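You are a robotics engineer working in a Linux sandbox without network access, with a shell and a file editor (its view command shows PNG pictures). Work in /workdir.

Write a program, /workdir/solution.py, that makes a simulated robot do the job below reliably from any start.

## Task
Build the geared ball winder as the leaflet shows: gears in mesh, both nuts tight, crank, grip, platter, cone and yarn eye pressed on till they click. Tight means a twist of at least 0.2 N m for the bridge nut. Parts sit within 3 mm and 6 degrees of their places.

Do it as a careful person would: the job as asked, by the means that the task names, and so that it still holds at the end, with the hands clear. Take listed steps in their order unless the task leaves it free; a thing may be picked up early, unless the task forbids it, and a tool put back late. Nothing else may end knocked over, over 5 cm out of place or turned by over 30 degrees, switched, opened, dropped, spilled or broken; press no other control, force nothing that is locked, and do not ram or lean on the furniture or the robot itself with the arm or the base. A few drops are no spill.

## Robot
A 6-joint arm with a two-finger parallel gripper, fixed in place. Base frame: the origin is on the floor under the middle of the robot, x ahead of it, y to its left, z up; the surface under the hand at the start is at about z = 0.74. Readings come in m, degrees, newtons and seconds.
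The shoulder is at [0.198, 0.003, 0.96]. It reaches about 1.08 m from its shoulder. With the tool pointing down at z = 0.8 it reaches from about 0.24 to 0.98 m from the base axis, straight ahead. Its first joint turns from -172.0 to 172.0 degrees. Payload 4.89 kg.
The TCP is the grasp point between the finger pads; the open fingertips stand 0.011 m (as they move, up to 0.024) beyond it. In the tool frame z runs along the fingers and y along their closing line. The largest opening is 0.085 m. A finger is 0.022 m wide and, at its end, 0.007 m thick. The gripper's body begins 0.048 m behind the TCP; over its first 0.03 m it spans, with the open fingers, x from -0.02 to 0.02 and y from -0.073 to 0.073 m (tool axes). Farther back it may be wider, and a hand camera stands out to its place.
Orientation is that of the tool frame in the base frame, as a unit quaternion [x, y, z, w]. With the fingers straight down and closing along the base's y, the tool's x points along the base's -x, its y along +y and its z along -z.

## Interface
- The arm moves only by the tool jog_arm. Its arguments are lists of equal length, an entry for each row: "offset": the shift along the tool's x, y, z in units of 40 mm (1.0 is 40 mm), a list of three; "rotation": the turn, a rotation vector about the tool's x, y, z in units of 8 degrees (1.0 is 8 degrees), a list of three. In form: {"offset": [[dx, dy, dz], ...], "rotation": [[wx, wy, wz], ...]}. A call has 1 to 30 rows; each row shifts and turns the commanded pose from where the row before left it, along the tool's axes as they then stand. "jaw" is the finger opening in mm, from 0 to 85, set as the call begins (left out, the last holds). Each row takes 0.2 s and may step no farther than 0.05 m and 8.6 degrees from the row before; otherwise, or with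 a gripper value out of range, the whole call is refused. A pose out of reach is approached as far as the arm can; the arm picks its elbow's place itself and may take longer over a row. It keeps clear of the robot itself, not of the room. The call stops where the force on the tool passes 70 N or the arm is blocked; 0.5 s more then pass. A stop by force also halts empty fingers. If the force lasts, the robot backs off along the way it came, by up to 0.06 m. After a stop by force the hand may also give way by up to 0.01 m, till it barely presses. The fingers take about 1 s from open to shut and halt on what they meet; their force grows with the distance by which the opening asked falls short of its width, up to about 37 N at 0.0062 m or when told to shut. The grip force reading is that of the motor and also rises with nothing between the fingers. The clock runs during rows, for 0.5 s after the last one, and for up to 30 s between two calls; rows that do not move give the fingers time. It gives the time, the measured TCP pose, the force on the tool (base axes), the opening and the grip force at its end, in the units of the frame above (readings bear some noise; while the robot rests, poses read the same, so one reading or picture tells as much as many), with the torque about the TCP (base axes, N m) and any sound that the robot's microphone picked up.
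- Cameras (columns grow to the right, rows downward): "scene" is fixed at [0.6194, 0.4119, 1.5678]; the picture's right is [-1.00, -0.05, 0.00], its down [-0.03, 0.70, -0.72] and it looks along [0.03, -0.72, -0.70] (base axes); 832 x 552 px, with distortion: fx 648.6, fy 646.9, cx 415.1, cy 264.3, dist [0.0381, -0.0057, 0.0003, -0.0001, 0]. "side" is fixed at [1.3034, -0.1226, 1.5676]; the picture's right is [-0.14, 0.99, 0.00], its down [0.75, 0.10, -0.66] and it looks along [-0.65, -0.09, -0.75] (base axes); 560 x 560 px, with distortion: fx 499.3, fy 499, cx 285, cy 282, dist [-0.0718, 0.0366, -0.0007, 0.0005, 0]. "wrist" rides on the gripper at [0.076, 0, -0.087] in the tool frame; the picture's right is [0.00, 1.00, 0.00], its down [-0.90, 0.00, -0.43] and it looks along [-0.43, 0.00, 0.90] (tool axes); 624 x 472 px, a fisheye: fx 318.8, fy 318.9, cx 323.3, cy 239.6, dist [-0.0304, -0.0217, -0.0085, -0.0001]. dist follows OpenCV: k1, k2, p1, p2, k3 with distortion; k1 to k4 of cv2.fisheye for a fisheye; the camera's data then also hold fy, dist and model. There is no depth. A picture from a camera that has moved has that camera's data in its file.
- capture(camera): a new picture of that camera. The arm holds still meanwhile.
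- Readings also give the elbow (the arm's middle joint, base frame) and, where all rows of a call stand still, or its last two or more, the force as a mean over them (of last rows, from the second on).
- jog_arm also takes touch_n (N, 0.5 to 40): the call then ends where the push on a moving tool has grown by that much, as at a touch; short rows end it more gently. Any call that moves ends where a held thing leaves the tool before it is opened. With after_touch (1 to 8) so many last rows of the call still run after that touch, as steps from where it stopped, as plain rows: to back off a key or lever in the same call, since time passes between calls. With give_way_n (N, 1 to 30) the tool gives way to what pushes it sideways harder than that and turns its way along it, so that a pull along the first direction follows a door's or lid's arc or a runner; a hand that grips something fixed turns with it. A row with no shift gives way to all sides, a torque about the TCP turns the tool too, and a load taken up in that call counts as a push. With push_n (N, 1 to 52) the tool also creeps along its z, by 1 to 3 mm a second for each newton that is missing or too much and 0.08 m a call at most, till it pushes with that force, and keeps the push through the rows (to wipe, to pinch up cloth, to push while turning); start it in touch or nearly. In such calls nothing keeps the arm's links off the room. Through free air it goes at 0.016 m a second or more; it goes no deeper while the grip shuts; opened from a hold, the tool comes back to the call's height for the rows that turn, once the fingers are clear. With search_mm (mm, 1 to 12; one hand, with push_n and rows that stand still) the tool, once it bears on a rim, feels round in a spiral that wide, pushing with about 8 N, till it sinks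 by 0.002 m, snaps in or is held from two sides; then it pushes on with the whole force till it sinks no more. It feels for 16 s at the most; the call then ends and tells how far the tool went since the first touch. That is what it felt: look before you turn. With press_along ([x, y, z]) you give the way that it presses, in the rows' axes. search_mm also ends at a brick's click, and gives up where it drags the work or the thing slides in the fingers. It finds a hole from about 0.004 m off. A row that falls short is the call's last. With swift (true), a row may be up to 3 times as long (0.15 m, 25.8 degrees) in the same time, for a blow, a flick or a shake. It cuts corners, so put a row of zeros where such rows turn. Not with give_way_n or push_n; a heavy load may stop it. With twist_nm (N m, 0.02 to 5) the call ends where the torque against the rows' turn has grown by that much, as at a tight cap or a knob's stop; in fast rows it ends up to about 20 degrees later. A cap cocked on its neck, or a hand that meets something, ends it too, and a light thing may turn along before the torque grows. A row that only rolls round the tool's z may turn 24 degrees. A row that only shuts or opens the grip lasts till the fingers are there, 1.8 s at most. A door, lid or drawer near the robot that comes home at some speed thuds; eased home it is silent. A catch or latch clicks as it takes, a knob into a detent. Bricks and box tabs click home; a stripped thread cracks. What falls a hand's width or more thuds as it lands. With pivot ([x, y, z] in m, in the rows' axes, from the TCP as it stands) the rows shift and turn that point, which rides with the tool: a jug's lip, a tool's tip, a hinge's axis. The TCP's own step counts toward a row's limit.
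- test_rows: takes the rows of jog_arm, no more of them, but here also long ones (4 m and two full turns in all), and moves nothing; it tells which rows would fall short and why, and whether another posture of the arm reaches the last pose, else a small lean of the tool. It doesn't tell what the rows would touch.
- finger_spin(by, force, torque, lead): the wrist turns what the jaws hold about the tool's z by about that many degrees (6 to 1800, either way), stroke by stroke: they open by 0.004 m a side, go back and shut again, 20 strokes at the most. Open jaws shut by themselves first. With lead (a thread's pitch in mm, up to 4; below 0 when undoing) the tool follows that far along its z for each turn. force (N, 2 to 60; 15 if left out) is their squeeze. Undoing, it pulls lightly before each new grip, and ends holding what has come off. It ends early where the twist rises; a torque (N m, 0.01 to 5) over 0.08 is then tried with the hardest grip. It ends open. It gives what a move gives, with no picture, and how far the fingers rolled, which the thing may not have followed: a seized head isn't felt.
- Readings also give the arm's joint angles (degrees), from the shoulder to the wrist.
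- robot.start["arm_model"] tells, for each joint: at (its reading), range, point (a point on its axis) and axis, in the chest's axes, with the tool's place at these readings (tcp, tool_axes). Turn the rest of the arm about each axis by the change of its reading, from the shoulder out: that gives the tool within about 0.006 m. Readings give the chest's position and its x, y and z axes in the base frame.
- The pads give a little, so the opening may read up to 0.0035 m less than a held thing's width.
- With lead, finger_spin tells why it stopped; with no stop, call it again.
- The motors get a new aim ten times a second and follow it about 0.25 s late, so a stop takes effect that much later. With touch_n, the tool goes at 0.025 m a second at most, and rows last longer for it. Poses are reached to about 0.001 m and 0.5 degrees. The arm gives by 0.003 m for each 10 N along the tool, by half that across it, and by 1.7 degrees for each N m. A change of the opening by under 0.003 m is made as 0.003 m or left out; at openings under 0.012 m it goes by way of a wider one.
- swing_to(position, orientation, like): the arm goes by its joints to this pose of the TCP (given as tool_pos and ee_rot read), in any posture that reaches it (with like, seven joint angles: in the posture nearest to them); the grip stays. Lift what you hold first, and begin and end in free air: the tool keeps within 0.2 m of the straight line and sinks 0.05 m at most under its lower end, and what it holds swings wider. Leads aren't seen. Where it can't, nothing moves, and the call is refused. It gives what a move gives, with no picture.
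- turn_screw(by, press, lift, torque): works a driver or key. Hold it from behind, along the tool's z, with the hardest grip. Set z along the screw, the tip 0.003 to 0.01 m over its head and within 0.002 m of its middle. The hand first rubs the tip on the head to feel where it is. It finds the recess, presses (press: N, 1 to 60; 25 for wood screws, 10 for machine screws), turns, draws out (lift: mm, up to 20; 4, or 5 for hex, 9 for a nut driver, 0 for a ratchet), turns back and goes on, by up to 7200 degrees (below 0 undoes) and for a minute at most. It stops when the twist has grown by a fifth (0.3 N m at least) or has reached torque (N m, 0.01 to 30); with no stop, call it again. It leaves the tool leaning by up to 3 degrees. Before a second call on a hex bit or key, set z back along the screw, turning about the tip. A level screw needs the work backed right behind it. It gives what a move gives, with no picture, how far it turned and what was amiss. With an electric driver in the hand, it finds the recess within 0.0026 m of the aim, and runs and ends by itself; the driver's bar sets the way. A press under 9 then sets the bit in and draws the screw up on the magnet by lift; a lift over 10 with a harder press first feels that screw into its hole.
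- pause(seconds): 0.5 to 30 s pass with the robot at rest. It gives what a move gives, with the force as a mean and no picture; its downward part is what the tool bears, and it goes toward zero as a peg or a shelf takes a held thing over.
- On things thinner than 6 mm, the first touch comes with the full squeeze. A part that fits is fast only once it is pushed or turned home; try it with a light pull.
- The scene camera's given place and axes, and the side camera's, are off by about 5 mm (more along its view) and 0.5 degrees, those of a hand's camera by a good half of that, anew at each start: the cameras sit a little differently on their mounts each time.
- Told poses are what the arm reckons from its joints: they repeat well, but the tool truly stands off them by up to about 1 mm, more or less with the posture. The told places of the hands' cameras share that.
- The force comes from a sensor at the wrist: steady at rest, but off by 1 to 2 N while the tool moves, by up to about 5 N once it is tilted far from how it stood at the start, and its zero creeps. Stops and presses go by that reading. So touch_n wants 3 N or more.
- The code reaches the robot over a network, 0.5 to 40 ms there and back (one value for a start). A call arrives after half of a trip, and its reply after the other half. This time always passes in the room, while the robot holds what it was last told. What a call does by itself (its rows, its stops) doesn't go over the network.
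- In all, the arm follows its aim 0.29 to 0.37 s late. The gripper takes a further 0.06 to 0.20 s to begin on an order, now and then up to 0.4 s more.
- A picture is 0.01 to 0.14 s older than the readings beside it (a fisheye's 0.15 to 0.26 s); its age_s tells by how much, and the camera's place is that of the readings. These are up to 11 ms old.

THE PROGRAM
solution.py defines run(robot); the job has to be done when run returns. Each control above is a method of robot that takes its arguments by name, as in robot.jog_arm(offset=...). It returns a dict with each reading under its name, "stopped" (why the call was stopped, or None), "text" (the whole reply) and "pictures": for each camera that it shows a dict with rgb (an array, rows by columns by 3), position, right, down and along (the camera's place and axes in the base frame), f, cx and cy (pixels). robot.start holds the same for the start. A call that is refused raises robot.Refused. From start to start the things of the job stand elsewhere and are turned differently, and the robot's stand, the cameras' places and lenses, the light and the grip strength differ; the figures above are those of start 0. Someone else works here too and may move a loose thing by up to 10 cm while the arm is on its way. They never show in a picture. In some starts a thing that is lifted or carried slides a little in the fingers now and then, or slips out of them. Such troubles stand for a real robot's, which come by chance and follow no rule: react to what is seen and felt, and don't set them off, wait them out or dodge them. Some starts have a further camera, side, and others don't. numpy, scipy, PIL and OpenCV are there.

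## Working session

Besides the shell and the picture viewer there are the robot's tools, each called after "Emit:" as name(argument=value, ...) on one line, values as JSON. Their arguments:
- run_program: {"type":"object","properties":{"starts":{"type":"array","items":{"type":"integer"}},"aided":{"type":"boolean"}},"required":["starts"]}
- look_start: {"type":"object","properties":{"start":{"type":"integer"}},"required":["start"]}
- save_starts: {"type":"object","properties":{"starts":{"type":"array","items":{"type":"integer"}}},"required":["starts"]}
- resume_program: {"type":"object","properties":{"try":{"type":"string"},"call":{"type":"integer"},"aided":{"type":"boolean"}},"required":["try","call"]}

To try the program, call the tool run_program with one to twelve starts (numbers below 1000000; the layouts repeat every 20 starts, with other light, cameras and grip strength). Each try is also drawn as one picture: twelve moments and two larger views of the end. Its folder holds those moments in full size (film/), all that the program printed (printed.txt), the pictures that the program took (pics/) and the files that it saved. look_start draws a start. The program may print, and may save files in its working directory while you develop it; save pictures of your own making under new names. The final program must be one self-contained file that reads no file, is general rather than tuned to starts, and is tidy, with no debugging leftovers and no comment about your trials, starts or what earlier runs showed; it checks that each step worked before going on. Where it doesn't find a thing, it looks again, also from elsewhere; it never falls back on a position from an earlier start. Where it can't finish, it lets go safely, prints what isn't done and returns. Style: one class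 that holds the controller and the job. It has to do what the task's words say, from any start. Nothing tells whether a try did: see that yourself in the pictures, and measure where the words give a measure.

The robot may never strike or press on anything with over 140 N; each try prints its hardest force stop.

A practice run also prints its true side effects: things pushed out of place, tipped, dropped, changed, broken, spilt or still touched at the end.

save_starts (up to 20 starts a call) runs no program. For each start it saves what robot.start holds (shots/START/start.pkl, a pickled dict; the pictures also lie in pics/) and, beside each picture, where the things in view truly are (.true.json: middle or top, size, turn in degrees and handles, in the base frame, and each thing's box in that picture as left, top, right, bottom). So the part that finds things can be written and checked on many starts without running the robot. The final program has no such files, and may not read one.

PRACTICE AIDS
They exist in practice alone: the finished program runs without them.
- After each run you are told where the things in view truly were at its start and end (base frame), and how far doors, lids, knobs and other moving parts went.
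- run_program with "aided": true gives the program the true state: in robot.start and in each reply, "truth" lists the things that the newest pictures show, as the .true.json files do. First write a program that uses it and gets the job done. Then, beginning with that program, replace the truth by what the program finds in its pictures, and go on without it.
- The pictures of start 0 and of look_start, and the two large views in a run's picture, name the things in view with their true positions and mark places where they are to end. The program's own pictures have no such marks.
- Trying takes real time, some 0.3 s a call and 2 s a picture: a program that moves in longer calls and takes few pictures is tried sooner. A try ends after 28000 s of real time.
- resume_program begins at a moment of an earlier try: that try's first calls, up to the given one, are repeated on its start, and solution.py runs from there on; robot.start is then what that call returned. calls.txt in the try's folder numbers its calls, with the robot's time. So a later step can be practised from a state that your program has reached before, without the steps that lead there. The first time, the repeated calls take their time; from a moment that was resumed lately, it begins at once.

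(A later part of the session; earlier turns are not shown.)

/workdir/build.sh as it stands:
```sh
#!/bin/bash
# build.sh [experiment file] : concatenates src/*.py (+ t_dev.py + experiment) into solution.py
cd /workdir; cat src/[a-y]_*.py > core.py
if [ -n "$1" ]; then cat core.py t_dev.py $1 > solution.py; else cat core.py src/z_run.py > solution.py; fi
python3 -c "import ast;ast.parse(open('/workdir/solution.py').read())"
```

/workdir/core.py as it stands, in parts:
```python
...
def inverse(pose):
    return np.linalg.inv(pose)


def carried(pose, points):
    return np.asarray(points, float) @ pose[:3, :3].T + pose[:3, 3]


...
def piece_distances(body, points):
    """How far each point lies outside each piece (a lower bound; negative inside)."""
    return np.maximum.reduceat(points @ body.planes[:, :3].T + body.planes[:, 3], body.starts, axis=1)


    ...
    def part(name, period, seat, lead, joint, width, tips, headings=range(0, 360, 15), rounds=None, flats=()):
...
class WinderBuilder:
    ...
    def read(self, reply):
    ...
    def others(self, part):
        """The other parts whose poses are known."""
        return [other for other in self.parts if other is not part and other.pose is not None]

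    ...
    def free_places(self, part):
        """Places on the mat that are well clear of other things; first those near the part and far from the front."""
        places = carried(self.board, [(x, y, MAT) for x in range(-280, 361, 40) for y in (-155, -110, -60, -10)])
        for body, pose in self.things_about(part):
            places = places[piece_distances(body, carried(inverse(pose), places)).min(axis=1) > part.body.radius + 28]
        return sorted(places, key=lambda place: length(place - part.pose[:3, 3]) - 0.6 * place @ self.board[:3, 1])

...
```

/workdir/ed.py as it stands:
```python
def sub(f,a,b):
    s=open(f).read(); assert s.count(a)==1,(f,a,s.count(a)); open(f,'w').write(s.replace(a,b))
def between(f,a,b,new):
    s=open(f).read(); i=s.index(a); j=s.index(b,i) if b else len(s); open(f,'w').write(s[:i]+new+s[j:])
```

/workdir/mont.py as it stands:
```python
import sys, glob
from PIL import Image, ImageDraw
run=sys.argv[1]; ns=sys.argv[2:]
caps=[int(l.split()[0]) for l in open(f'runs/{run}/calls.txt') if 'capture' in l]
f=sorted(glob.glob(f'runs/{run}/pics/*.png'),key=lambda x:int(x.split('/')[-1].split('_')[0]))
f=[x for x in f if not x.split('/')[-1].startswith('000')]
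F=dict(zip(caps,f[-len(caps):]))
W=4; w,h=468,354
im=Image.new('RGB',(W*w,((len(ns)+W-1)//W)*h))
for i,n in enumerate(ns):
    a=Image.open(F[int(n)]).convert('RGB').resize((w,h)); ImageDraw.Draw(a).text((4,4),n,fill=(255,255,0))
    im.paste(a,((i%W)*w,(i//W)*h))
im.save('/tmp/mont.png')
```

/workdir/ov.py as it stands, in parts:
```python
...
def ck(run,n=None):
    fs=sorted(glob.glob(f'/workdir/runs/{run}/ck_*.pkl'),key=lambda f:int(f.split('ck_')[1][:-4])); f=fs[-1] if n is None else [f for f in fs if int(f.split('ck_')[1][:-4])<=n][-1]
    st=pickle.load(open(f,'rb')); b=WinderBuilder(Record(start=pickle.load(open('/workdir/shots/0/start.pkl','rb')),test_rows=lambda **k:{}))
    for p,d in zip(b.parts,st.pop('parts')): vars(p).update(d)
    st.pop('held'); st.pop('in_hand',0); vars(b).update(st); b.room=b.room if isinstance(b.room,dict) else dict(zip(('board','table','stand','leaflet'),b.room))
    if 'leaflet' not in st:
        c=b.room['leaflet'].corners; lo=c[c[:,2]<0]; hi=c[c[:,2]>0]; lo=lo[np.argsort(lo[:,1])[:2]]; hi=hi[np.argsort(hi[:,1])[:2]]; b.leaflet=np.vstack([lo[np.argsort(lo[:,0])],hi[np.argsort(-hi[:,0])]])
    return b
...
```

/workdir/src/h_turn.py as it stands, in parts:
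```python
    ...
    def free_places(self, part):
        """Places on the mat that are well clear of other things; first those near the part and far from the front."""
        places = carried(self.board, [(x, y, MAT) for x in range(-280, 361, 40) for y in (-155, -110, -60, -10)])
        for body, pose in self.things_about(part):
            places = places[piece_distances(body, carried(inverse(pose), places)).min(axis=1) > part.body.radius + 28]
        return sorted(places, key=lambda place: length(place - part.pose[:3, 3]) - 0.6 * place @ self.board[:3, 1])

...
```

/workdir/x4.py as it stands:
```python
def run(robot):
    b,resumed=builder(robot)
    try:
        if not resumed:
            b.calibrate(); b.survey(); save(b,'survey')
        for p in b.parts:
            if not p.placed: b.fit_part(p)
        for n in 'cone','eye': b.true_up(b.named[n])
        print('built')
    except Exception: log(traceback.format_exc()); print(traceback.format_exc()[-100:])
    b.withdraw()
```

```bash
cd /workdir && python3 mont.py 038_start4303 448 452 456 460 464 468 472 476; ls runs/038_start4303/film; cat src/f_grasp.py
```

```text
00_0s.png
01_36s.png
02_83s.png
03_158s.png
04_221s.png
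05_310s.png
06_569s.png
07_899s.png
08_1117s.png
09_1347s.png
10_1709s.png
11_1919s.png

    # ------------------------------------------------------------ taking parts

    def room_for_hand(self, part, pose, grasp):
        """The widest opening, with some to spare, at which the hand fits about the part at this pose, or 0."""
        tool = pose @ grasp.tool
        for spare in 16, 11, 7:
            opening = min(85, grasp.width + spare)
            hands = (hand_solid(opening), shift(z=3) @ tool), (hand_solid(grasp.width), shift(z=2) @ tool)
            if self.clearance(hands, part, 4.0) > 3:
                return opening if self.reachable(tool) and self.reachable(tool @ shift(z=-45)) else 0
        return 0

    def opening_for(self, part, grasp):
        """The opening with which to try this grasp on the part where it lies; 0 if one like it has just failed."""
        steps = [difference(part.pose @ grasp.tool, tool) for tool in self.in_vain]
        if any(length(step[:3]) < 8 and length(step[3:]) < 14 for step in steps):
            return 0
        return self.room_for_hand(part, part.pose, grasp)

    @staticmethod
    def handy(tool):
        """How far the wrist stands from the middle of its range at this pose."""
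        return abs(wrapped(heading(tool[:3, 0]) - heading(-tool[:3, 3])))

    def handiest_seat(self, part, grasp):
        """Of the turns of the part's seat that come to the same, the handiest with room for the hand, or None."""
        seat = self.seat_of(part)
        turns = [seat @ turn(Z, angle) for angle in np.arange(0, 360, part.period or 15)]
        turns.sort(key=lambda pose: self.handy(pose @ grasp.tool))
        return next((pose for pose in turns if self.room_for_hand(part, pose, grasp)), None)

    def top_grasp(self, part):
        """A grasp of the upright part with room where it stands and at its seat, and its opening; or None."""
        for lean, tips in itertools.product((0,) if part.joint == "thread" else (0, 15, -15, 30, -30), part.tips):
            tips = tips + 11 * np.sin(np.radians(abs(lean))) * Z * (part.name != "bridge")
            grasps = [Record(tool=frame(tips, -Z, level(angle)) @ turn(Y, lean) @ shift(z=-tip_reach(part.width)),
                             width=part.width) for angle in part.headings]
            options = []
            for grasp in sorted(grasps, key=lambda grasp: self.handy(part.pose @ grasp.tool)):
                opening = self.opening_for(part, grasp)
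                if opening and self.handiest_seat(part, grasp) is not None:
                    options.append((grasp, opening))
                    if opening > part.width + 12:
                        break
            if options:
                return max(options, key=itemgetter(1))
        return None

    def close_on(self, part, grasp, opening):
        """Checks that the part is still there, and closes the fingers on it."""
        back = shift(z=-38)
        part.doubtful = True
        self.in_vain.append(part.pose @ grasp.tool)
        self.ready_jaw(opening)
        self.travel(part.pose @ grasp.tool @ back)
        view = self.among_placed(self.look(), part)
        lean = 1.5 * (angle_between(part.pose[:3, 2], Z) > 1)
        bodies = [body for body, _ in self.looks(part, part.pose)]
        pose = fit_pose([view], bodies[0], part.pose, (2, 2, 0.3, lean, lean, 4), reaches=(8, 6, 4, 3, 2, 2))
        support = max(edge_support([view], body, pose) for body in bodies)
        if support < SEEN - 0.1 or length(difference(part.pose, pose)[:3]) > 8:
            raise RuntimeError(f"the {part.name} is not where it was")
        part.pose = pose
        goal = pose @ grasp.tool
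        self.move(goal @ back)
        if self.move(goal, 4, touch_n=7) and length(difference(self.tool, goal)[:3]) > 2.5:
            self.move(goal @ back)
            raise RuntimeError(f"the fingers met something on their way to the {part.name}")
        self.wait(7, jaw=0)
        if not grasp.width - 5 < self.gap < grasp.width + 4:
            self.set_jaw(opening)
            self.move(goal @ back)
            raise RuntimeError(f"the {part.name} was not caught well")
        in_hand = inverse(self.tool) @ pose
        in_hand[1, 3] = inverse(grasp.tool)[1, 3]
        self.held, self.grasp = part, Record(tool=inverse(in_hand), width=grasp.width)

    def take(self, part, grasp, opening):
        """Picks the part up and lifts it clear."""
        self.close_on(part, grasp, opening)
        start = self.aim
        lifts = [shift(z=height) @ start for height in (20, 30, 45, 60)]
        lift = next((up for up in lifts if self.clearance(self.movers(up)[1:], far=6.0) > 5), lifts[-1])
        if self.move(lift, 5, touch_n=8) and self.holding():
            self.move(start, 5, touch_n=8)
            self.let_go()
            raise RuntimeError(f"the {part.name} does not come away")
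        self.in_vain.clear()
        self.check_hand(self.look())

    def holding(self):
        return self.held is not None and self.gap > self.grasp.width - 6

    def check_grip(self):
        if not self.holding():
            raise RuntimeError(f"the {self.held.name} slipped out of the fingers")

    def check_hand(self, view):
        """Renews how the held part sits between the pads, where it may have slid or swivelled. Tells whether the view
        shows it there, and raises if it has left the fingers."""
        self.check_grip()
        body, pads = self.held.body, self.tool @ shift(z=tip_reach(self.gap) - 8)
        down = unit(-self.tool[2, :3] * (1, 0, 1))
        steps = [shift(x, 0, z) for x in (-8, -4, 0, 4, 8) for z in (-4, 0, 4)]
        steps += [shift(*slide * down) for slide in range(2, 31, 2)]
        steps += [turn(Y, sign * angle) for angle in (5, 10, 16, 22, 29, 37) for sign in (1, -1)]
        lever = np.cross(carried(inverse(pads) @ self.held_pose(), body.centre), down)[1]

        def fitted(guess):
            fit = fit_pose([view], body, guess, (1, 0.3, 0.3, 0.5, 1, 2), pads)
            swivel = difference(pads, fit @ inverse(self.held_pose()) @ pads)[4]
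            against_weight = abs(swivel) * (lever * np.sign(swivel) < 3)
            return edge_support([view], body, fit) - 0.005 * against_weight, fit

        as_held = shifted = fitted(self.held_pose())
        for _ in range(3):
            before, shifted = shifted, max((fitted(pads @ step @ inverse(pads) @ shifted[1]) for step in steps),
                                           key=first_of)
            if shifted[0] < before[0] + 0.05:
                break
        support, pose = shifted if shifted[0] > as_held[0] + 0.14 else as_held
        if support > SEEN - 0.15:
            self.grasp.tool = inverse(pose) @ self.tool
        view.covers.append((body, self.held_pose()))
        return support > SEEN - 0.15

    def let_go(self):
        part = self.held
        part.pose, self.held = self.held_pose(), None
        self.set_jaw(self.room_for_hand(part, part.pose, self.grasp) or self.grasp.width + 7)
        self.move(self.aim @ shift(z=-40), 10)
```

View /tmp/mont.png

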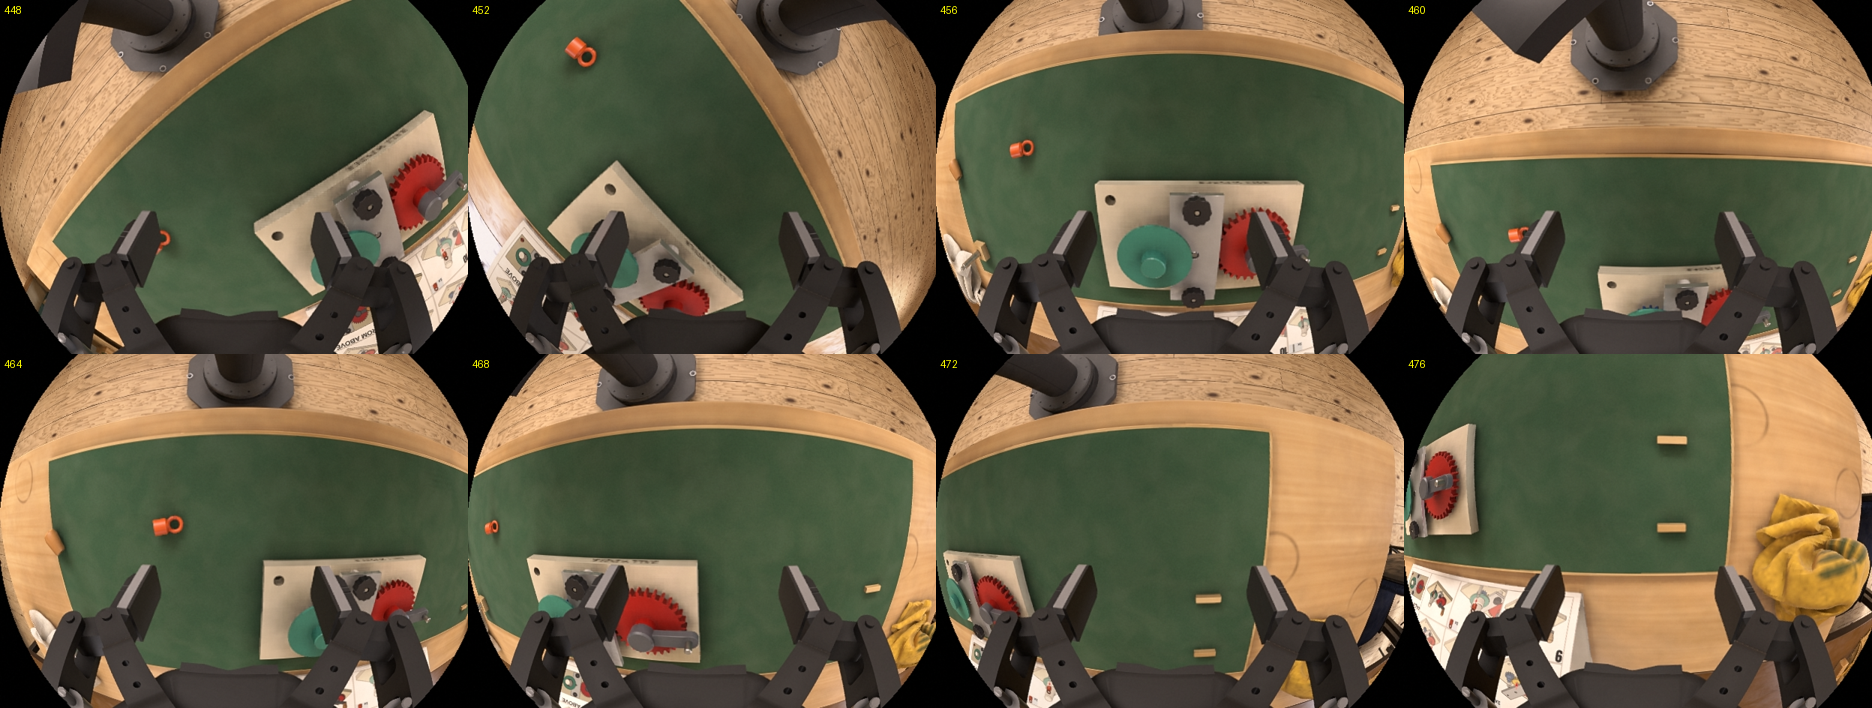

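```bash
cd /workdir && cat d28.py; cat src/b_kit.py; ls runs/039_start4303 | head -20; grep -n "capture" runs/039_start4303/log.txt | awk -F'#' '{print $2}' | awk '$1>325 && $1<375' | cut -c1-60
```

```text
exec(open('/workdir/ov.py').read())
run=sys.argv[1]; ims=[]
for n in map(int,sys.argv[2:]):
    b=ck(run,n); v=cap(run,n,b); im=np.uint8(v.rgb[...,::-1]).copy(); cv2.putText(im,str(n),(5,20),0,0.7,(0,0,255),2); ims.append(im)
while len(ims)%3: ims.append(ims[0]*0)
cv2.imwrite('v/a.png',np.vstack([np.hstack(ims[i:i+3]) for i in range(0,len(ims),3)]))

# ---------------------------------------------------------------- the hand and the kit

CAMERA = shift(76, 0, -87) @ turn(Y, -25.5)
MAT, TABLE = -21.0, -29.0                      # heights from the top of the winder's base
LARGE_PIN, MIDDLE_PIN, SMALL_PIN = (-59.8, 0), (9.85, 0), (52.45, 0)
STUDS = (9.85, 56), (9.85, -56)
PILLAR_HOLE = 103, -54
PILLAR_STAND = 400, 65, MAT + 2
CRANK_PIN = 52, 0
CONE_LEAN = shift(z=21.4) @ turn(Y, 11)
WASHER = 1.8
SLACK = {"loose": 2.0, "press": 3.0, "thread": 7.5}     # how far over its seat a part may stop that is not fast yet
SEEN, SURE = 0.5, 0.68                         # the agreements from which a part counts as seen, and as beyond doubt

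# Each part's colour as logarithms against the mat's: its hue (red and blue against green) in the shade and in glare,
# how far the hue may stray, and its brightness.
TINTS = {
    "large gear": ((1.65, 0.05), (0.85, 0.2), 0.15, 0.1),
    "small gear": ((-0.25, 0.85), (0.12, 0.58), 0.12, 0.15),
    "middle gear": ((0.6, -1.9), (0.45, -0.35), 0.13, 0.43),
    "spacer": ((0.31, 0.2), (0.24, 0.24), 0.08, 0.93),
    "bridge": ((0.31, 0.2), (0.24, 0.24), 0.09, 1.0),
    "nut": ((0.25, 0.15), (0.35, 0.25), 0.11, -0.3),
    "platter": ((-0.35, 0.13), (-0.08, 0.14), 0.07, 0.33),
    "crank": ((0.25, 0.29), (0.3, 0.27), 0.08, 0.25),
    "cone": ((0.33, 0.2), (0.26, 0.25), 0.08, 1.07),
    "grip": ((0.7, -0.32), (0.6, -0.17), 0.055, 0.5),
    "pillar": ((0.28, 0.19), (0.2, 0.33), 0.07, 0.75),
    "standing pillar": ((0.5, -0.1), (0.26, 0.25), 0.09, 0.25),
    "eye": ((1.2, -0.65), (0.88, -0.02), 0.15, 0.27),
    "base": ((0.35, 0.14), (0.34, 0.11), 0.03, 0.8),
    "mat or table": ((0, 0), (0.5, -0.07), 0.08, 0.3),
}


def tip_reach(gap):
    """How far the fingertips stand beyond the TCP at this opening."""
    return np.sqrt(57.5 ** 2 - (gap / 2 - 5.5) ** 2) - 32.8


@lru_cache(maxsize=None)
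def hand_solid(gap, camera=True):
    """The gripper at this opening, in the tool's frame."""
    tip, side = tip_reach(gap), gap / 2
    finger = [block((-11, 11), (side, side + 7.5), (tip - 38, tip)),
              np.vstack([block((-8, 8), (side + 7, side + 10), (tip - 14,)),
                         block((-9, 9), (side + 1, side + 16), (tip - 38, tip - 50))]),
              np.vstack([block((-19.5, 19.5), (side + 2, side + 27), (tip - 41, tip - 50)),
                         block((-19.5, 19.5), (8, min(73, side + 52)), (-62, -88))])]
    body = [block((-20, 20), (-40, 40), (-48, -80)), lathe((40, -76), (40, -200), sides=12),
            block((-58, -30), (-17, 17), (-72, -118))]
    if camera:
        body += [block((30, 85), (-10, 10), (-100, -125)), carried(CAMERA, block((-15, 15), (-15, 15), (-32, 2)))]
    return solid(finger + [carried(turn(Z, 180), piece) for piece in finger] + body, spacing=6)


def pinch(body, tips):
    """What the pads meet on a body, with the middle of the fingertips at this pose in its frame: the width, its
    middle, and how far inside their edges the pads touch (0 unless they touch opposite each other)."""
    x, y, z = carried(inverse(tips), body.points).T
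    inside = np.minimum(11 - np.abs(x), -z)
    x, y, inside = x[inside > -1.5], y[inside > -1.5], inside[inside > -1.5]
    if not len(y):
        return 0.0, 0.0, 0.0
    one, other, width = y < y.min() + 0.5, y > y.max() - 0.5, np.ptp(y)
    opposite = max(x[one].min() - x[other].max(), x[other].min() - x[one].max()) < 0.08 * width
    return width, y.min() + width / 2, opposite * min(inside[one].max(), inside[other].max())


def base_solid():
    pieces = [block((-120, 120), (-72, 72), (MAT + 2, 0))]
    for place, height in (LARGE_PIN, 32), (MIDDLE_PIN, 22.5), (SMALL_PIN, 32):
        pieces += [peg(10.1, 0, WASHER, at=place), peg(4, WASHER, height, 1, at=place)]
    pieces += [lathe((3, 0), (3, 36), (1.8, 39), at=place) for place in STUDS]
    return solid(pieces, [(*PILLAR_HOLE, 0, 6.25, 1)], spacing=2)


def leaflet_corners(margin):
    """The corners of the leaflet's face and of its stand's back, about where they are in the base's frame; farther
    out by the margin."""
    side = 205 + margin
    return np.array([(x, y, z) for foot, top in ((157 - margin, 311 - margin), (340 + margin, 340 + margin))
                     for x, y, z in ((-side, foot, TABLE), (side, foot, TABLE), (side, top, 237), (-side, top, 237))])


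def surroundings():
    """The kit board, the table, the pillar's stand and the room that the leaflet may take, in the base's frame."""
    return {"board": solid([block((-440, 440), (-220, 130), (TABLE - 40, MAT))], spacing=40),
            "table": solid([block((-900, 900), (-400, 600), (TABLE - 40, TABLE))], spacing=400),
            "stand": solid([block((-16, 16), (-16, 16), (0, 16)) + PILLAR_STAND], spacing=3),
            "leaflet": solid([leaflet_corners(50) + (0, 20, 0)], spacing=20)}


def gear_pieces(teeth):
    pitch = 1.5 * teeth
    tooth = np.vstack([block((pitch + r,), (-w, w), (0, 12)) for r, w in ((-4.1, 2.05), (0, 1.85), (2.3, 0.8))])
    return [lathe((pitch - 3.6, 0), (pitch - 3.6, 12), sides=60)] + around(tooth, teeth)


def nut_solid():
    flutes = [carried(turn(Z, a), lathe((13.7, 5), (13.7, 16), sides=6)) for a in (0, 30)]
    holes = (0, 0, 16, 3.1, 1), (0, 0, 0, 3.1, -1)
    return solid([lathe((12.8, 5), (12.8, 16), sides=24), *flutes, peg(7, 0, 5)], holes)


def crank_solid():
    arm = np.vstack([block((0,), (-8.5, 8.5), (0, 10)), peg(8.5, 0, 10, at=CRANK_PIN)])
    return solid([peg(15, 0, 16, 1.7), arm, peg(3.9, 10, 26, 1, at=CRANK_PIN)], [(0, 0, 0, 8.2, -1)])


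def cone_solid():
    return solid([peg(23, 0, 24.3, 3), carried(CONE_LEAN, lathe((20.1, 0), (16.6, 55.2))),
                  carried(CONE_LEAN, lathe((16.6, 55.2), (17.6, 60.2), (15.2, 63.8)))], [(0, 0, 0, 13.3, -1)])


def eye_solid():
    link = np.vstack([carried(turn(Y, a) @ shift(7.9), lathe((2.05, 0), sides=12)) for a in (0, 22.5)])
    ring = [carried(shift(z=24.1) @ turn(Y, 22.5 * k), link) for k in range(16)]
    return solid([peg(9, 0, 14.2)] + ring, [(0, 0, 0, 4.2, -1)])


@lru_cache(maxsize=None)
def pillar_look(lying):
    """What shows of the steel pillar, whose sides mirror the mat: a slimmer bar if it lies, else only its head."""
    return solid([peg(4.1, 0, 75), peg(2.8, 75, 85, 0.7)] if lying else [peg(6, 73, 75), peg(4, 75, 85, 1)])


def kit_solids():
    """The loose parts' bodies, each standing upright on its origin."""
    bore = [(0, 0, 0, 4.4, -1)]
    bridge_holes = [(0, y, z, r, side) for y, r in ((-56, 3.4), (0, 4.5), (56, 3.4)) for z, side in ((0, -1), (8, 1))]
    return {
        "large gear": solid(gear_pieces(30) + [peg(13, 12, 26), peg(8, 26, 36, 0.7)], bore),
        "small gear": solid(gear_pieces(12) + [peg(11, 12, 26), peg(6.5, 26, 36, 0.7)], bore),
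        "middle gear": solid(gear_pieces(16), bore + [(0, 0, 12, 4.4, 1)]),
        "spacer": solid([peg(8.75, 0, 14.6)], [(0, 0, 0, 3.3, -1), (0, 0, 14.6, 3.3, 1)]),
        "bridge": solid([block((-27, 27), (-69, 69), (0, 8))], bridge_holes),
        "nut": nut_solid(),
        "platter": solid([lathe((40, 0), (40, 5), sides=60), peg(13, 5, 21, 0.7)], [(0, 0, 0, 6.7, -1)]),
        "crank": crank_solid(),
        "cone": cone_solid(),
        "grip": solid([lathe((9.5, 0), (13.1, 28), (11, 35), (6, 38))], [(0, 0, 0, 4.2, -1)]),
        "pillar": solid([peg(6, 0, 75), peg(4, 75, 85, 1)]),
        "eye": eye_solid(),
    }

aim.txt
calls.txt
ck_105.pkl
ck_127.pkl
ck_148.pkl
ck_169.pkl
ck_189.pkl
ck_211.pkl
ck_236.pkl
ck_260.pkl
ck_284.pkl
ck_332.pkl
ck_520.pkl
ck_775.pkl
ck_806.pkl
ck_83.pkl
ck_876.pkl
film
film.png
log.txt
332 capture
337 capture
341 capture
346 capture
352 capture
357 capture
366 capture
370 capture
```

```bash
cd /workdir && cat ov.py | head -50; cat > d40.py <<'E'
exec(open('/workdir/ov.py').read())
b=ck('039_start4303',332)
p=b.named['cone']
print(p.body.radius, p.pose is not None and carried(inverse(b.board),p.pose[:3,3]))
for q in b.others(p): print(q.name, carried(inverse(b.board),q.pose[:3,3]).round(), round(q.body.radius))
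pl=b.free_places(p)
print(carried(inverse(b.board),np.array(pl)).round())
E
OMP_NUM_THREADS=1 python3 d40.py
```

```text
"""ov.py run ck part x y z tilt? : overlay helper"""
exec(open('/workdir/dev.py').read())
def ck(run,n=None):
    fs=sorted(glob.glob(f'/workdir/runs/{run}/ck_*.pkl'),key=lambda f:int(f.split('ck_')[1][:-4])); f=fs[-1] if n is None else [f for f in fs if int(f.split('ck_')[1][:-4])<=n][-1]
    st=pickle.load(open(f,'rb')); b=WinderBuilder(Record(start=pickle.load(open('/workdir/shots/0/start.pkl','rb')),test_rows=lambda **k:{}))
    for p,d in zip(b.parts,st.pop('parts')): vars(p).update(d)
    st.pop('held'); st.pop('in_hand',0); vars(b).update(st); b.room=b.room if isinstance(b.room,dict) else dict(zip(('board','table','stand','leaflet'),b.room))
    if 'leaflet' not in st:
        c=b.room['leaflet'].corners; lo=c[c[:,2]<0]; hi=c[c[:,2]>0]; lo=lo[np.argsort(lo[:,1])[:2]]; hi=hi[np.argsort(hi[:,1])[:2]]; b.leaflet=np.vstack([lo[np.argsort(lo[:,0])],hi[np.argsort(-hi[:,0])]])
    return b
def cap(run,n,b,gap=85):
    v=load_view(pic.files(run)[n],b.mount,gap); tint_picture(v,b.mat_colour)
    if os.path.exists(f'/workdir/runs/{run}/tools.txt'):
        r=[l.split() for l in open(f'/workdir/runs/{run}/tools.txt') if l.split()[0]==str(n)][0]
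        v.tool=np.array(r[2:],float).reshape(4,4); v.told=v.tool@b.camera; v.pose=v.told@b.mount; v.covers=[(hand_solid(round(float(r[1])),False),v.tool)]
    blank_out(v,b.base,carried(b.board,b.leaflet),[p for p in b.parts if p.placed])
    return v
def caps_before(run,text,k=2,last=True):
    L=open(f'/workdir/runs/{run}/log.txt').read(); i=L.rindex(text) if last else L.index(text)
    return [int(x) for x in re.findall(r'#(\d+) capture',L[:i])][-k:]
50.58641084990056 [360.7  262.56  -4.9 ]
large gear [-60.   0.   2.] 51
small gear [52. -0.  2.] 27
middle gear [ 9. -0.  2.] 27
spacer [10. 56.  1.] 11
spacer [ 10. -56.   1.] 11
bridge [10. -0. 15.] 74
nut [10. 56. 23.] 16
nut [ 10. -56.  23.] 16
platter [52. -0. 28.] 41
crank [-60.   0.  29.] 40
grip [414. -77. -11.] 21
pillar [400.  65. -19.] 43
eye [ 244. -113.   -8.] 19
[[  80. -155.  -21.]
 [  40. -155.  -21.]
 [-200.  -10.  -21.]
 [-240.  -10.  -21.]
 [ -40. -155.  -21.]
 [-200.  -60.  -21.]
 [ -80. -155.  -21.]
 [-280.  -10.  -21.]
 [-240.  -60.  -21.]
 [-120. -155.  -21.]
 [-200. -110.  -21.]
 [-280.  -60.  -21.]
 [-160. -155.  -21.]
 [-240. -110.  -21.]
 [-200. -155.  -21.]
 [-280. -110.  -21.]
 [-240. -155.  -21.]
 [-280. -155.  -21.]]
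```

```bash
cd /workdir && cat > solution.py <<'E'
def run(robot):
    print(robot.start["text"])
    for k in range(3):
        r = robot.capture(camera="wrist")
        r = robot.capture(camera="scene")
        r = robot.jog_arm(offset=[[0,0,0]],rotation=[[0,0,0]])
        print(r["text"])
E
grep -n "def piece_distances" -A14 src/a_geom.py; grep -n "def distance_between" -A18 src/a_geom.py; grep -n "def solid" -A40 src/a_geom.py; head -20 src/a_geom.py
```

```text
150:def piece_distances(body, points):
151-    """How far each point lies outside each piece (a lower bound; negative inside)."""
152-    return np.maximum.reduceat(points @ body.planes[:, :3].T + body.planes[:, 3], body.starts, axis=1)
153-
154-
155-def distance_between(body, pose, other, other_pose, far):
156-    """About how far two bodies are apart, up to far; negative if they overlap."""
157-    relative = inverse(other_pose) @ pose
158-    if piece_distances(other, carried(relative, [body.middle])).min() > body.radius + far:
159-        return far
160-    inward = piece_distances(body, carried(inverse(relative), [other.middle])).min()
161-    if inward > other.radius + far:
162-        return far
163-    return min(far, piece_distances(other, carried(relative, body.probes)).min(),
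164-               piece_distances(body, carried(inverse(relative), other.probes)).min())
155:def distance_between(body, pose, other, other_pose, far):
156-    """About how far two bodies are apart, up to far; negative if they overlap."""
157-    relative = inverse(other_pose) @ pose
158-    if piece_distances(other, carried(relative, [body.middle])).min() > body.radius + far:
159-        return far
160-    inward = piece_distances(body, carried(inverse(relative), [other.middle])).min()
161-    if inward > other.radius + far:
162-        return far
163-    return min(far, piece_distances(other, carried(relative, body.probes)).min(),
164-               piece_distances(body, carried(inverse(relative), other.probes)).min())
165-
166-
167-def lowest(body, pose):
168-    return carried(pose, body.corners)[:, 2].min()
169-
170-
171-def hidden(body, points, eye):
172-    """Which points the body hides from the eye, all in the body's frame."""
173-    near = points @ body.planes[:, :3].T + body.planes[:, 3] + 0.08
116:def solid(pieces, holes=(), spacing=1.2):
117-    """A union of convex pieces with points along its edges. A hole is (x, y, z, radius, +1 or -1 for its face)."""
118-    hulls = [ConvexHull(piece) for piece in pieces]
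119-    planes = [np.unique(hull.equations.round(5), axis=0) for hull in hulls]
120-    body = Record(pieces=[hull.points[hull.vertices] for hull in hulls], planes=np.vstack(planes),
121-                  starts=np.cumsum([0] + [len(p) for p in planes[:-1]]))
122-    edges = []
123-    for index, hull in enumerate(hulls):
124-        face, corner = np.nonzero(hull.neighbors > np.arange(len(hull.neighbors))[:, None])
125-        n1, n2 = hull.equations[face, :3], hull.equations[hull.neighbors[face, corner], :3]
126-        a, b = (hull.points[hull.simplices[face, (corner + k) % 3]] for k in (1, 2))
127-        bend = np.sum(n1 * n2, axis=1)
128-        counts = np.maximum(1, np.rint(np.linalg.norm(b - a, axis=1) / spacing)).astype(int) * (bend < 0.99999)
129-        i = np.repeat(np.arange(len(a)), counts)
130-        share = (np.arange(len(i)) - (np.cumsum(counts) - counts)[i] + 0.5) / counts[i]
131-        points = a[i] + (b - a)[i] * share[:, None]
132-        exposed = np.all(np.delete(piece_distances(body, points), index, axis=1) > 0.1, axis=1)
133-        edges.append(np.c_[points, unit(b - a)[i], n1[i], n2[i], bend[i] < 0.6][exposed])
134-    for x, y, z, radius, side in holes:
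135-        radial = lathe((1, 0), sides=int(9 * radius / spacing))
136-        normal = np.tile(side * Z, (len(radial), 1))
137-        edges.append(np.c_[radius * radial + (x, y, z), np.cross(Z, radial), normal, normal, np.ones(len(radial))])
138-    edges = np.random.default_rng(0).permutation(np.vstack(edges))
139-    body.points, body.tangents, body.left, body.right = np.split(edges[:, :12], 4, axis=1)
140-    body.sharp = edges[:, 12] > 0
141-    body.corners = np.vstack(body.pieces)
142-    cores = [piece.mean(axis=0) for piece in body.pieces]
143-    body.probes = np.vstack([body.corners[::1 + len(body.corners) // 300], body.points[:250], cores])
144-    body.centre = np.average(cores, axis=0, weights=[hull.volume for hull in hulls])
145-    body.middle = (body.corners.min(axis=0) + body.corners.max(axis=0)) / 2
146-    body.radius = np.linalg.norm(body.corners - body.middle, axis=1).max()
147-    return body
148-
149-
150-def piece_distances(body, points):
151-    """How far each point lies outside each piece (a lower bound; negative inside)."""
152-    return np.maximum.reduceat(points @ body.planes[:, :3].T + body.planes[:, 3], body.starts, axis=1)
153-
154-
155-def distance_between(body, pose, other, other_pose, far):
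156-    """About how far two bodies are apart, up to far; negative if they overlap."""
"""Builds the geared ball winder from the parts on the kit board.

The base and the parts are found in the wrist camera's pictures by matching solid models of them. Each part, in the
leaflet's order, is stood up if it lies toppled, taken from above, lined up with its place by a picture that shows
both, and lowered by touch; nuts are then spun tight and push fits pressed till they click. A further picture checks
the part before the next one is begun. A part that has been moved or has slipped is looked for anew.

Lengths are in millimetres and angles in degrees. A pose is a 4 x 4 matrix in the robot's base frame unless its name
says otherwise.
"""
import itertools
from functools import lru_cache
from operator import itemgetter
from types import SimpleNamespace as Record

import cv2
import numpy as np
from scipy.spatial import ConvexHull
from scipy.spatial.transform import Rotation
```

Emit:
resume_program(try="038_start4303", call=441)

```text
start 4303: the program ran to its end; ended at 1091 s after 9 calls; force stops 0; side effects: winder cone on the floor; picture: runs/040_start4303/film.png
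truly, at the start (base frame, m): large gear middle [0.618, -0.021, 0.766], turned 58.0 degrees; middle gear middle [0.64, -0.138, 0.754], turned -135.0 degrees; small gear middle [0.728, -0.2, 0.766], turned 38.0 degrees; gear bridge middle [0.817, -0.074, 0.76], turned -135.0 degrees; bridge spacer middle [0.519, -0.196, 0.755], turned -73.0 degrees; bridge spacer middle [0.498, -0.121, 0.755], turned -71.0 degrees; guide pillar middle [0.301, -0.647, 0.792], turned -135.0 degrees; bridge nut middle [0.411, -0.278, 0.756], turned -153.0 degrees; bridge nut middle [0.465, -0.18, 0.756], turned -49.0 degrees; winder crank middle [0.211, -0.486, 0.761], turned 105.0 degrees; crank grip middle [0.172, -0.552, 0.76], turned -87.0 degrees; cone platter middle [0.343, -0.464, 0.758], turned -57.0 degrees; winding cone middle [0.426, -0.751, 0.761], turned -103.0 degrees; yarn eye middle [0.295, -0.398, 0.756], turned 141.0 degrees; ball winder base middle [0.538, -0.318, 0.777], turned -135.0 degrees; ball winder kit board middle [0.506, -0.286, 0.753], turned -135.0 degrees
truly, at the end (base frame, m): large gear middle [0.58, -0.276, 0.789], turned 33.0 degrees; middle gear middle [0.531, -0.325, 0.777], turned -101.0 degrees; small gear middle [0.501, -0.355, 0.789], turned 14.0 degrees; gear bridge middle [0.532, -0.325, 0.787], turned -135.0 degrees; bridge spacer middle [0.571, -0.365, 0.776], turned -89.0 degrees; bridge spacer middle [0.492, -0.286, 0.776], turned -88.0 degrees; guide pillar middle [0.301, -0.647, 0.792], turned -135.0 degrees; bridge nut middle [0.491, -0.285, 0.799], turned -166.0 degrees; bridge nut middle [0.571, -0.364, 0.799], turned -105.0 degrees; winder crank middle [0.597, -0.259, 0.81], turned -135.0 degrees; crank grip middle [0.172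, -0.552, 0.76], turned -87.0 degrees; cone platter middle [0.501, -0.355, 0.808], turned -30.0 degrees; yarn eye middle [0.295, -0.398, 0.756], turned 141.0 degrees; ball winder kit board middle [0.506, -0.286, 0.753], turned -135.0 degrees; ball winder base middle [0.538, -0.318, 0.777], turned -135.0 degrees; ball winder leaflet middle [0.746, -0.457, 0.873], turned -137.0 degrees
clock: 1087.7
tool_pos: [0.3951, -0.2842, 0.7934]
ee_rot: [0.368, 0.93, 0.003, -0.002]
contact_force: [0.5, -0.5, 0.0]
torque: [0.07, 0.07, 0.01]
finger_gap: 0.0261
finger_force: 1.0
joint angles: [-58.2, 15.5, 0.0, 132.8, 147.9, 89.8, -15.0]
elbow: [0.1261, -0.093, 1.3701]
joints allow a turn about the tool's z of: [190.0, -160.0]
chest position: [-0.0001, -0.0, 0.96]
chest axes: [[1.0, 0.0, 0.0], [0.0, 1.0, 0.0], [0.0, 0.0, 1.0]]
stopped in row 26: the held thing left the tool; the commanded pose is now the measured one
clock: 1088.8
tool_pos: [0.3951, -0.2842, 0.7934]
ee_rot: [0.368, 0.93, 0.003, -0.002]
contact_force: [0.4, -0.7, 0.2]
mean force: [0.39, -0.49, 0.15]
torque: [0.09, 0.06, 0.01]
finger_gap: 0.0
finger_force: 34.7
joint angles: [-58.2, 15.5, 0.0, 132.8, 147.9, 89.8, -15.0]
elbow: [0.1261, -0.093, 1.3701]
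joints allow a turn about the tool's z of: [190.0, -160.0]
chest position: [-0.0001, -0.0, 0.96]
chest axes: [[1.0, 0.0, 0.0], [0.0, 1.0, 0.0], [0.0, 0.0, 1.0]]
heard: thud, thud
clock: 1089.8
tool_pos: [0.3951, -0.2842, 0.7934]
ee_rot: [0.368, 0.93, 0.003, -0.002]
contact_force: [0.5, -0.4, 0.4]
mean force: [0.39, -0.5, 0.23]
torque: [0.05, 0.07, 0.0]
finger_gap: 0.0
finger_force: 34.3
joint angles: [-58.2, 15.5, 0.0, 132.8, 147.9, 89.8, -15.0]
elbow: [0.1261, -0.093, 1.3701]
joints allow a turn about the tool's z of: [190.0, -160.0]
chest position: [-0.0001, -0.0, 0.96]
chest axes: [[1.0, 0.0, 0.0], [0.0, 1.0, 0.0], [0.0, 0.0, 1.0]]
clock: 1090.9
tool_pos: [0.3951, -0.2842, 0.7934]
ee_rot: [0.368, 0.93, 0.003, -0.002]
contact_force: [0.3, -0.5, 0.5]
mean force: [0.38, -0.47, 0.21]
torque: [0.06, 0.05, 0.01]
finger_gap: 0.0
finger_force: 34.8
joint angles: [-58.2, 15.5, 0.0, 132.8, 147.9, 89.8, -15.0]
elbow: [0.1261, -0.093, 1.3701]
joints allow a turn about the tool's z of: [190.0, -160.0]
chest position: [-0.0001, -0.0, 0.96]
chest axes: [[1.0, 0.0, 0.0], [0.0, 1.0, 0.0], [0.0, 0.0, 1.0]]
```

```bash
cd /workdir && cp -r src src_bak9 && cat > e13.py <<'E'
from ed import *
sub('src/h_turn.py','''            places = places[piece_distances(body, carried(inverse(pose), places)).min(axis=1) > part.body.radius + 28]
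''','''            points = carried(inverse(pose), places)
            room = np.maximum(piece_distances(body, points).min(axis=1),
                              np.linalg.norm(points - body.middle, axis=1) - body.radius)
            places = places[room > part.body.radius + 28]
''')
E
python3 e13.py; ./build.sh x4.py; OMP_NUM_THREADS=1 python3 d40.py | tail -32 | head -12; cat ev.sh; for r in runs/035_* runs/036_*; do echo -n "${r#runs/}: "; grep -E '^< (righting|freeing)' $r/log.txt | grep -oE '\[ *-?[0-9.]+ +-?[0-9.]+ ' | awk '{gsub(/\[/,""); printf "(%d,%d) ", $1,$2}'; echo; done
```

```text
nut [ 10. -56.  23.] 16
platter [52. -0. 28.] 41
crank [-60.   0.  29.] 40
grip [414. -77. -11.] 21
pillar [400.  65. -19.] 43
eye [ 244. -113.   -8.] 19
[[ 320.  -10.  -21.]
 [ 280.  -10.  -21.]
 [ 240.  -10.  -21.]
 [ 200.  -10.  -21.]
 [ 320.  -60.  -21.]
 [ 320. -155.  -21.]
#!/bin/bash
# unusual events of runs
for r in "$@"; do echo "=== $r"; grep -e RAISED -e search_mm -e 'left the tool' -e press_from -e put_aside -e freeing -e 'doubt True' -e 'click [0-9]*s False' -e heard -e Traceback runs/$r/log.txt | grep -v "'heard': 'snap'" | sed "s/'press_along': [^]]*]//" | cut -c1-${W:-190} | head -${N:-12}; done
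035_start200: (203,-32) (193,31) (200,-7) (319,-10) (240,-116) 
035_start201: (202,-11) (319,-9) (283,-44) (278,-15) 
035_start202: (282,-61) (239,-9) (318,-15) 
035_start203: (75,-111) (80,-151) (360,-10) (235,-115) 
035_start204: (319,-157) (360,-59) (240,-65) 
035_start205: (202,-11) (221,-8) (199,-10) (358,-66) 
035_start206: (282,-12) (357,-7) (358,-65) 
035_start207: (282,-12) (199,-155) (357,-15) 
035_start208: (279,31) (280,-8) (240,-155) (358,-114) 
035_start209: (196,-111) (208,-112) (197,-155) (319,-155) (238,-65) 
035_start210: (204,32) (198,-8) (320,-10) (359,-65) 
035_start211: (203,-10) (359,-9) (358,-15) 
036_start212: (119,-177) (242,-155) (359,-109) (318,-15) 
036_start213: (241,-112) (359,-110) (198,-15) 
036_start214: (365,-111) (362,-155) (319,-59) (240,-65) 
036_start215: (242,-11) (360,-10) (236,-159) 
036_start216: (71,-112) (82,-155) (360,-59) (238,-55) 
036_start217: (286,-52) (282,-10) (240,-110) (318,-115) 
036_start218: (282,-10) (359,-110) (373,-19) (357,-15) 
036_start219: (237,-7) (325,7) (319,-10) (356,-63) 
036_start220: (192,32) (200,-6) (320,-8) (241,-114) 
036_start223: (76,-111) (79,-157) (359,-10) (236,-113) 
036_start225: (202,-11) (221,-7) (199,-10) (358,-65) 
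036_start227: (282,-12) (200,-154) (358,-14) 
```

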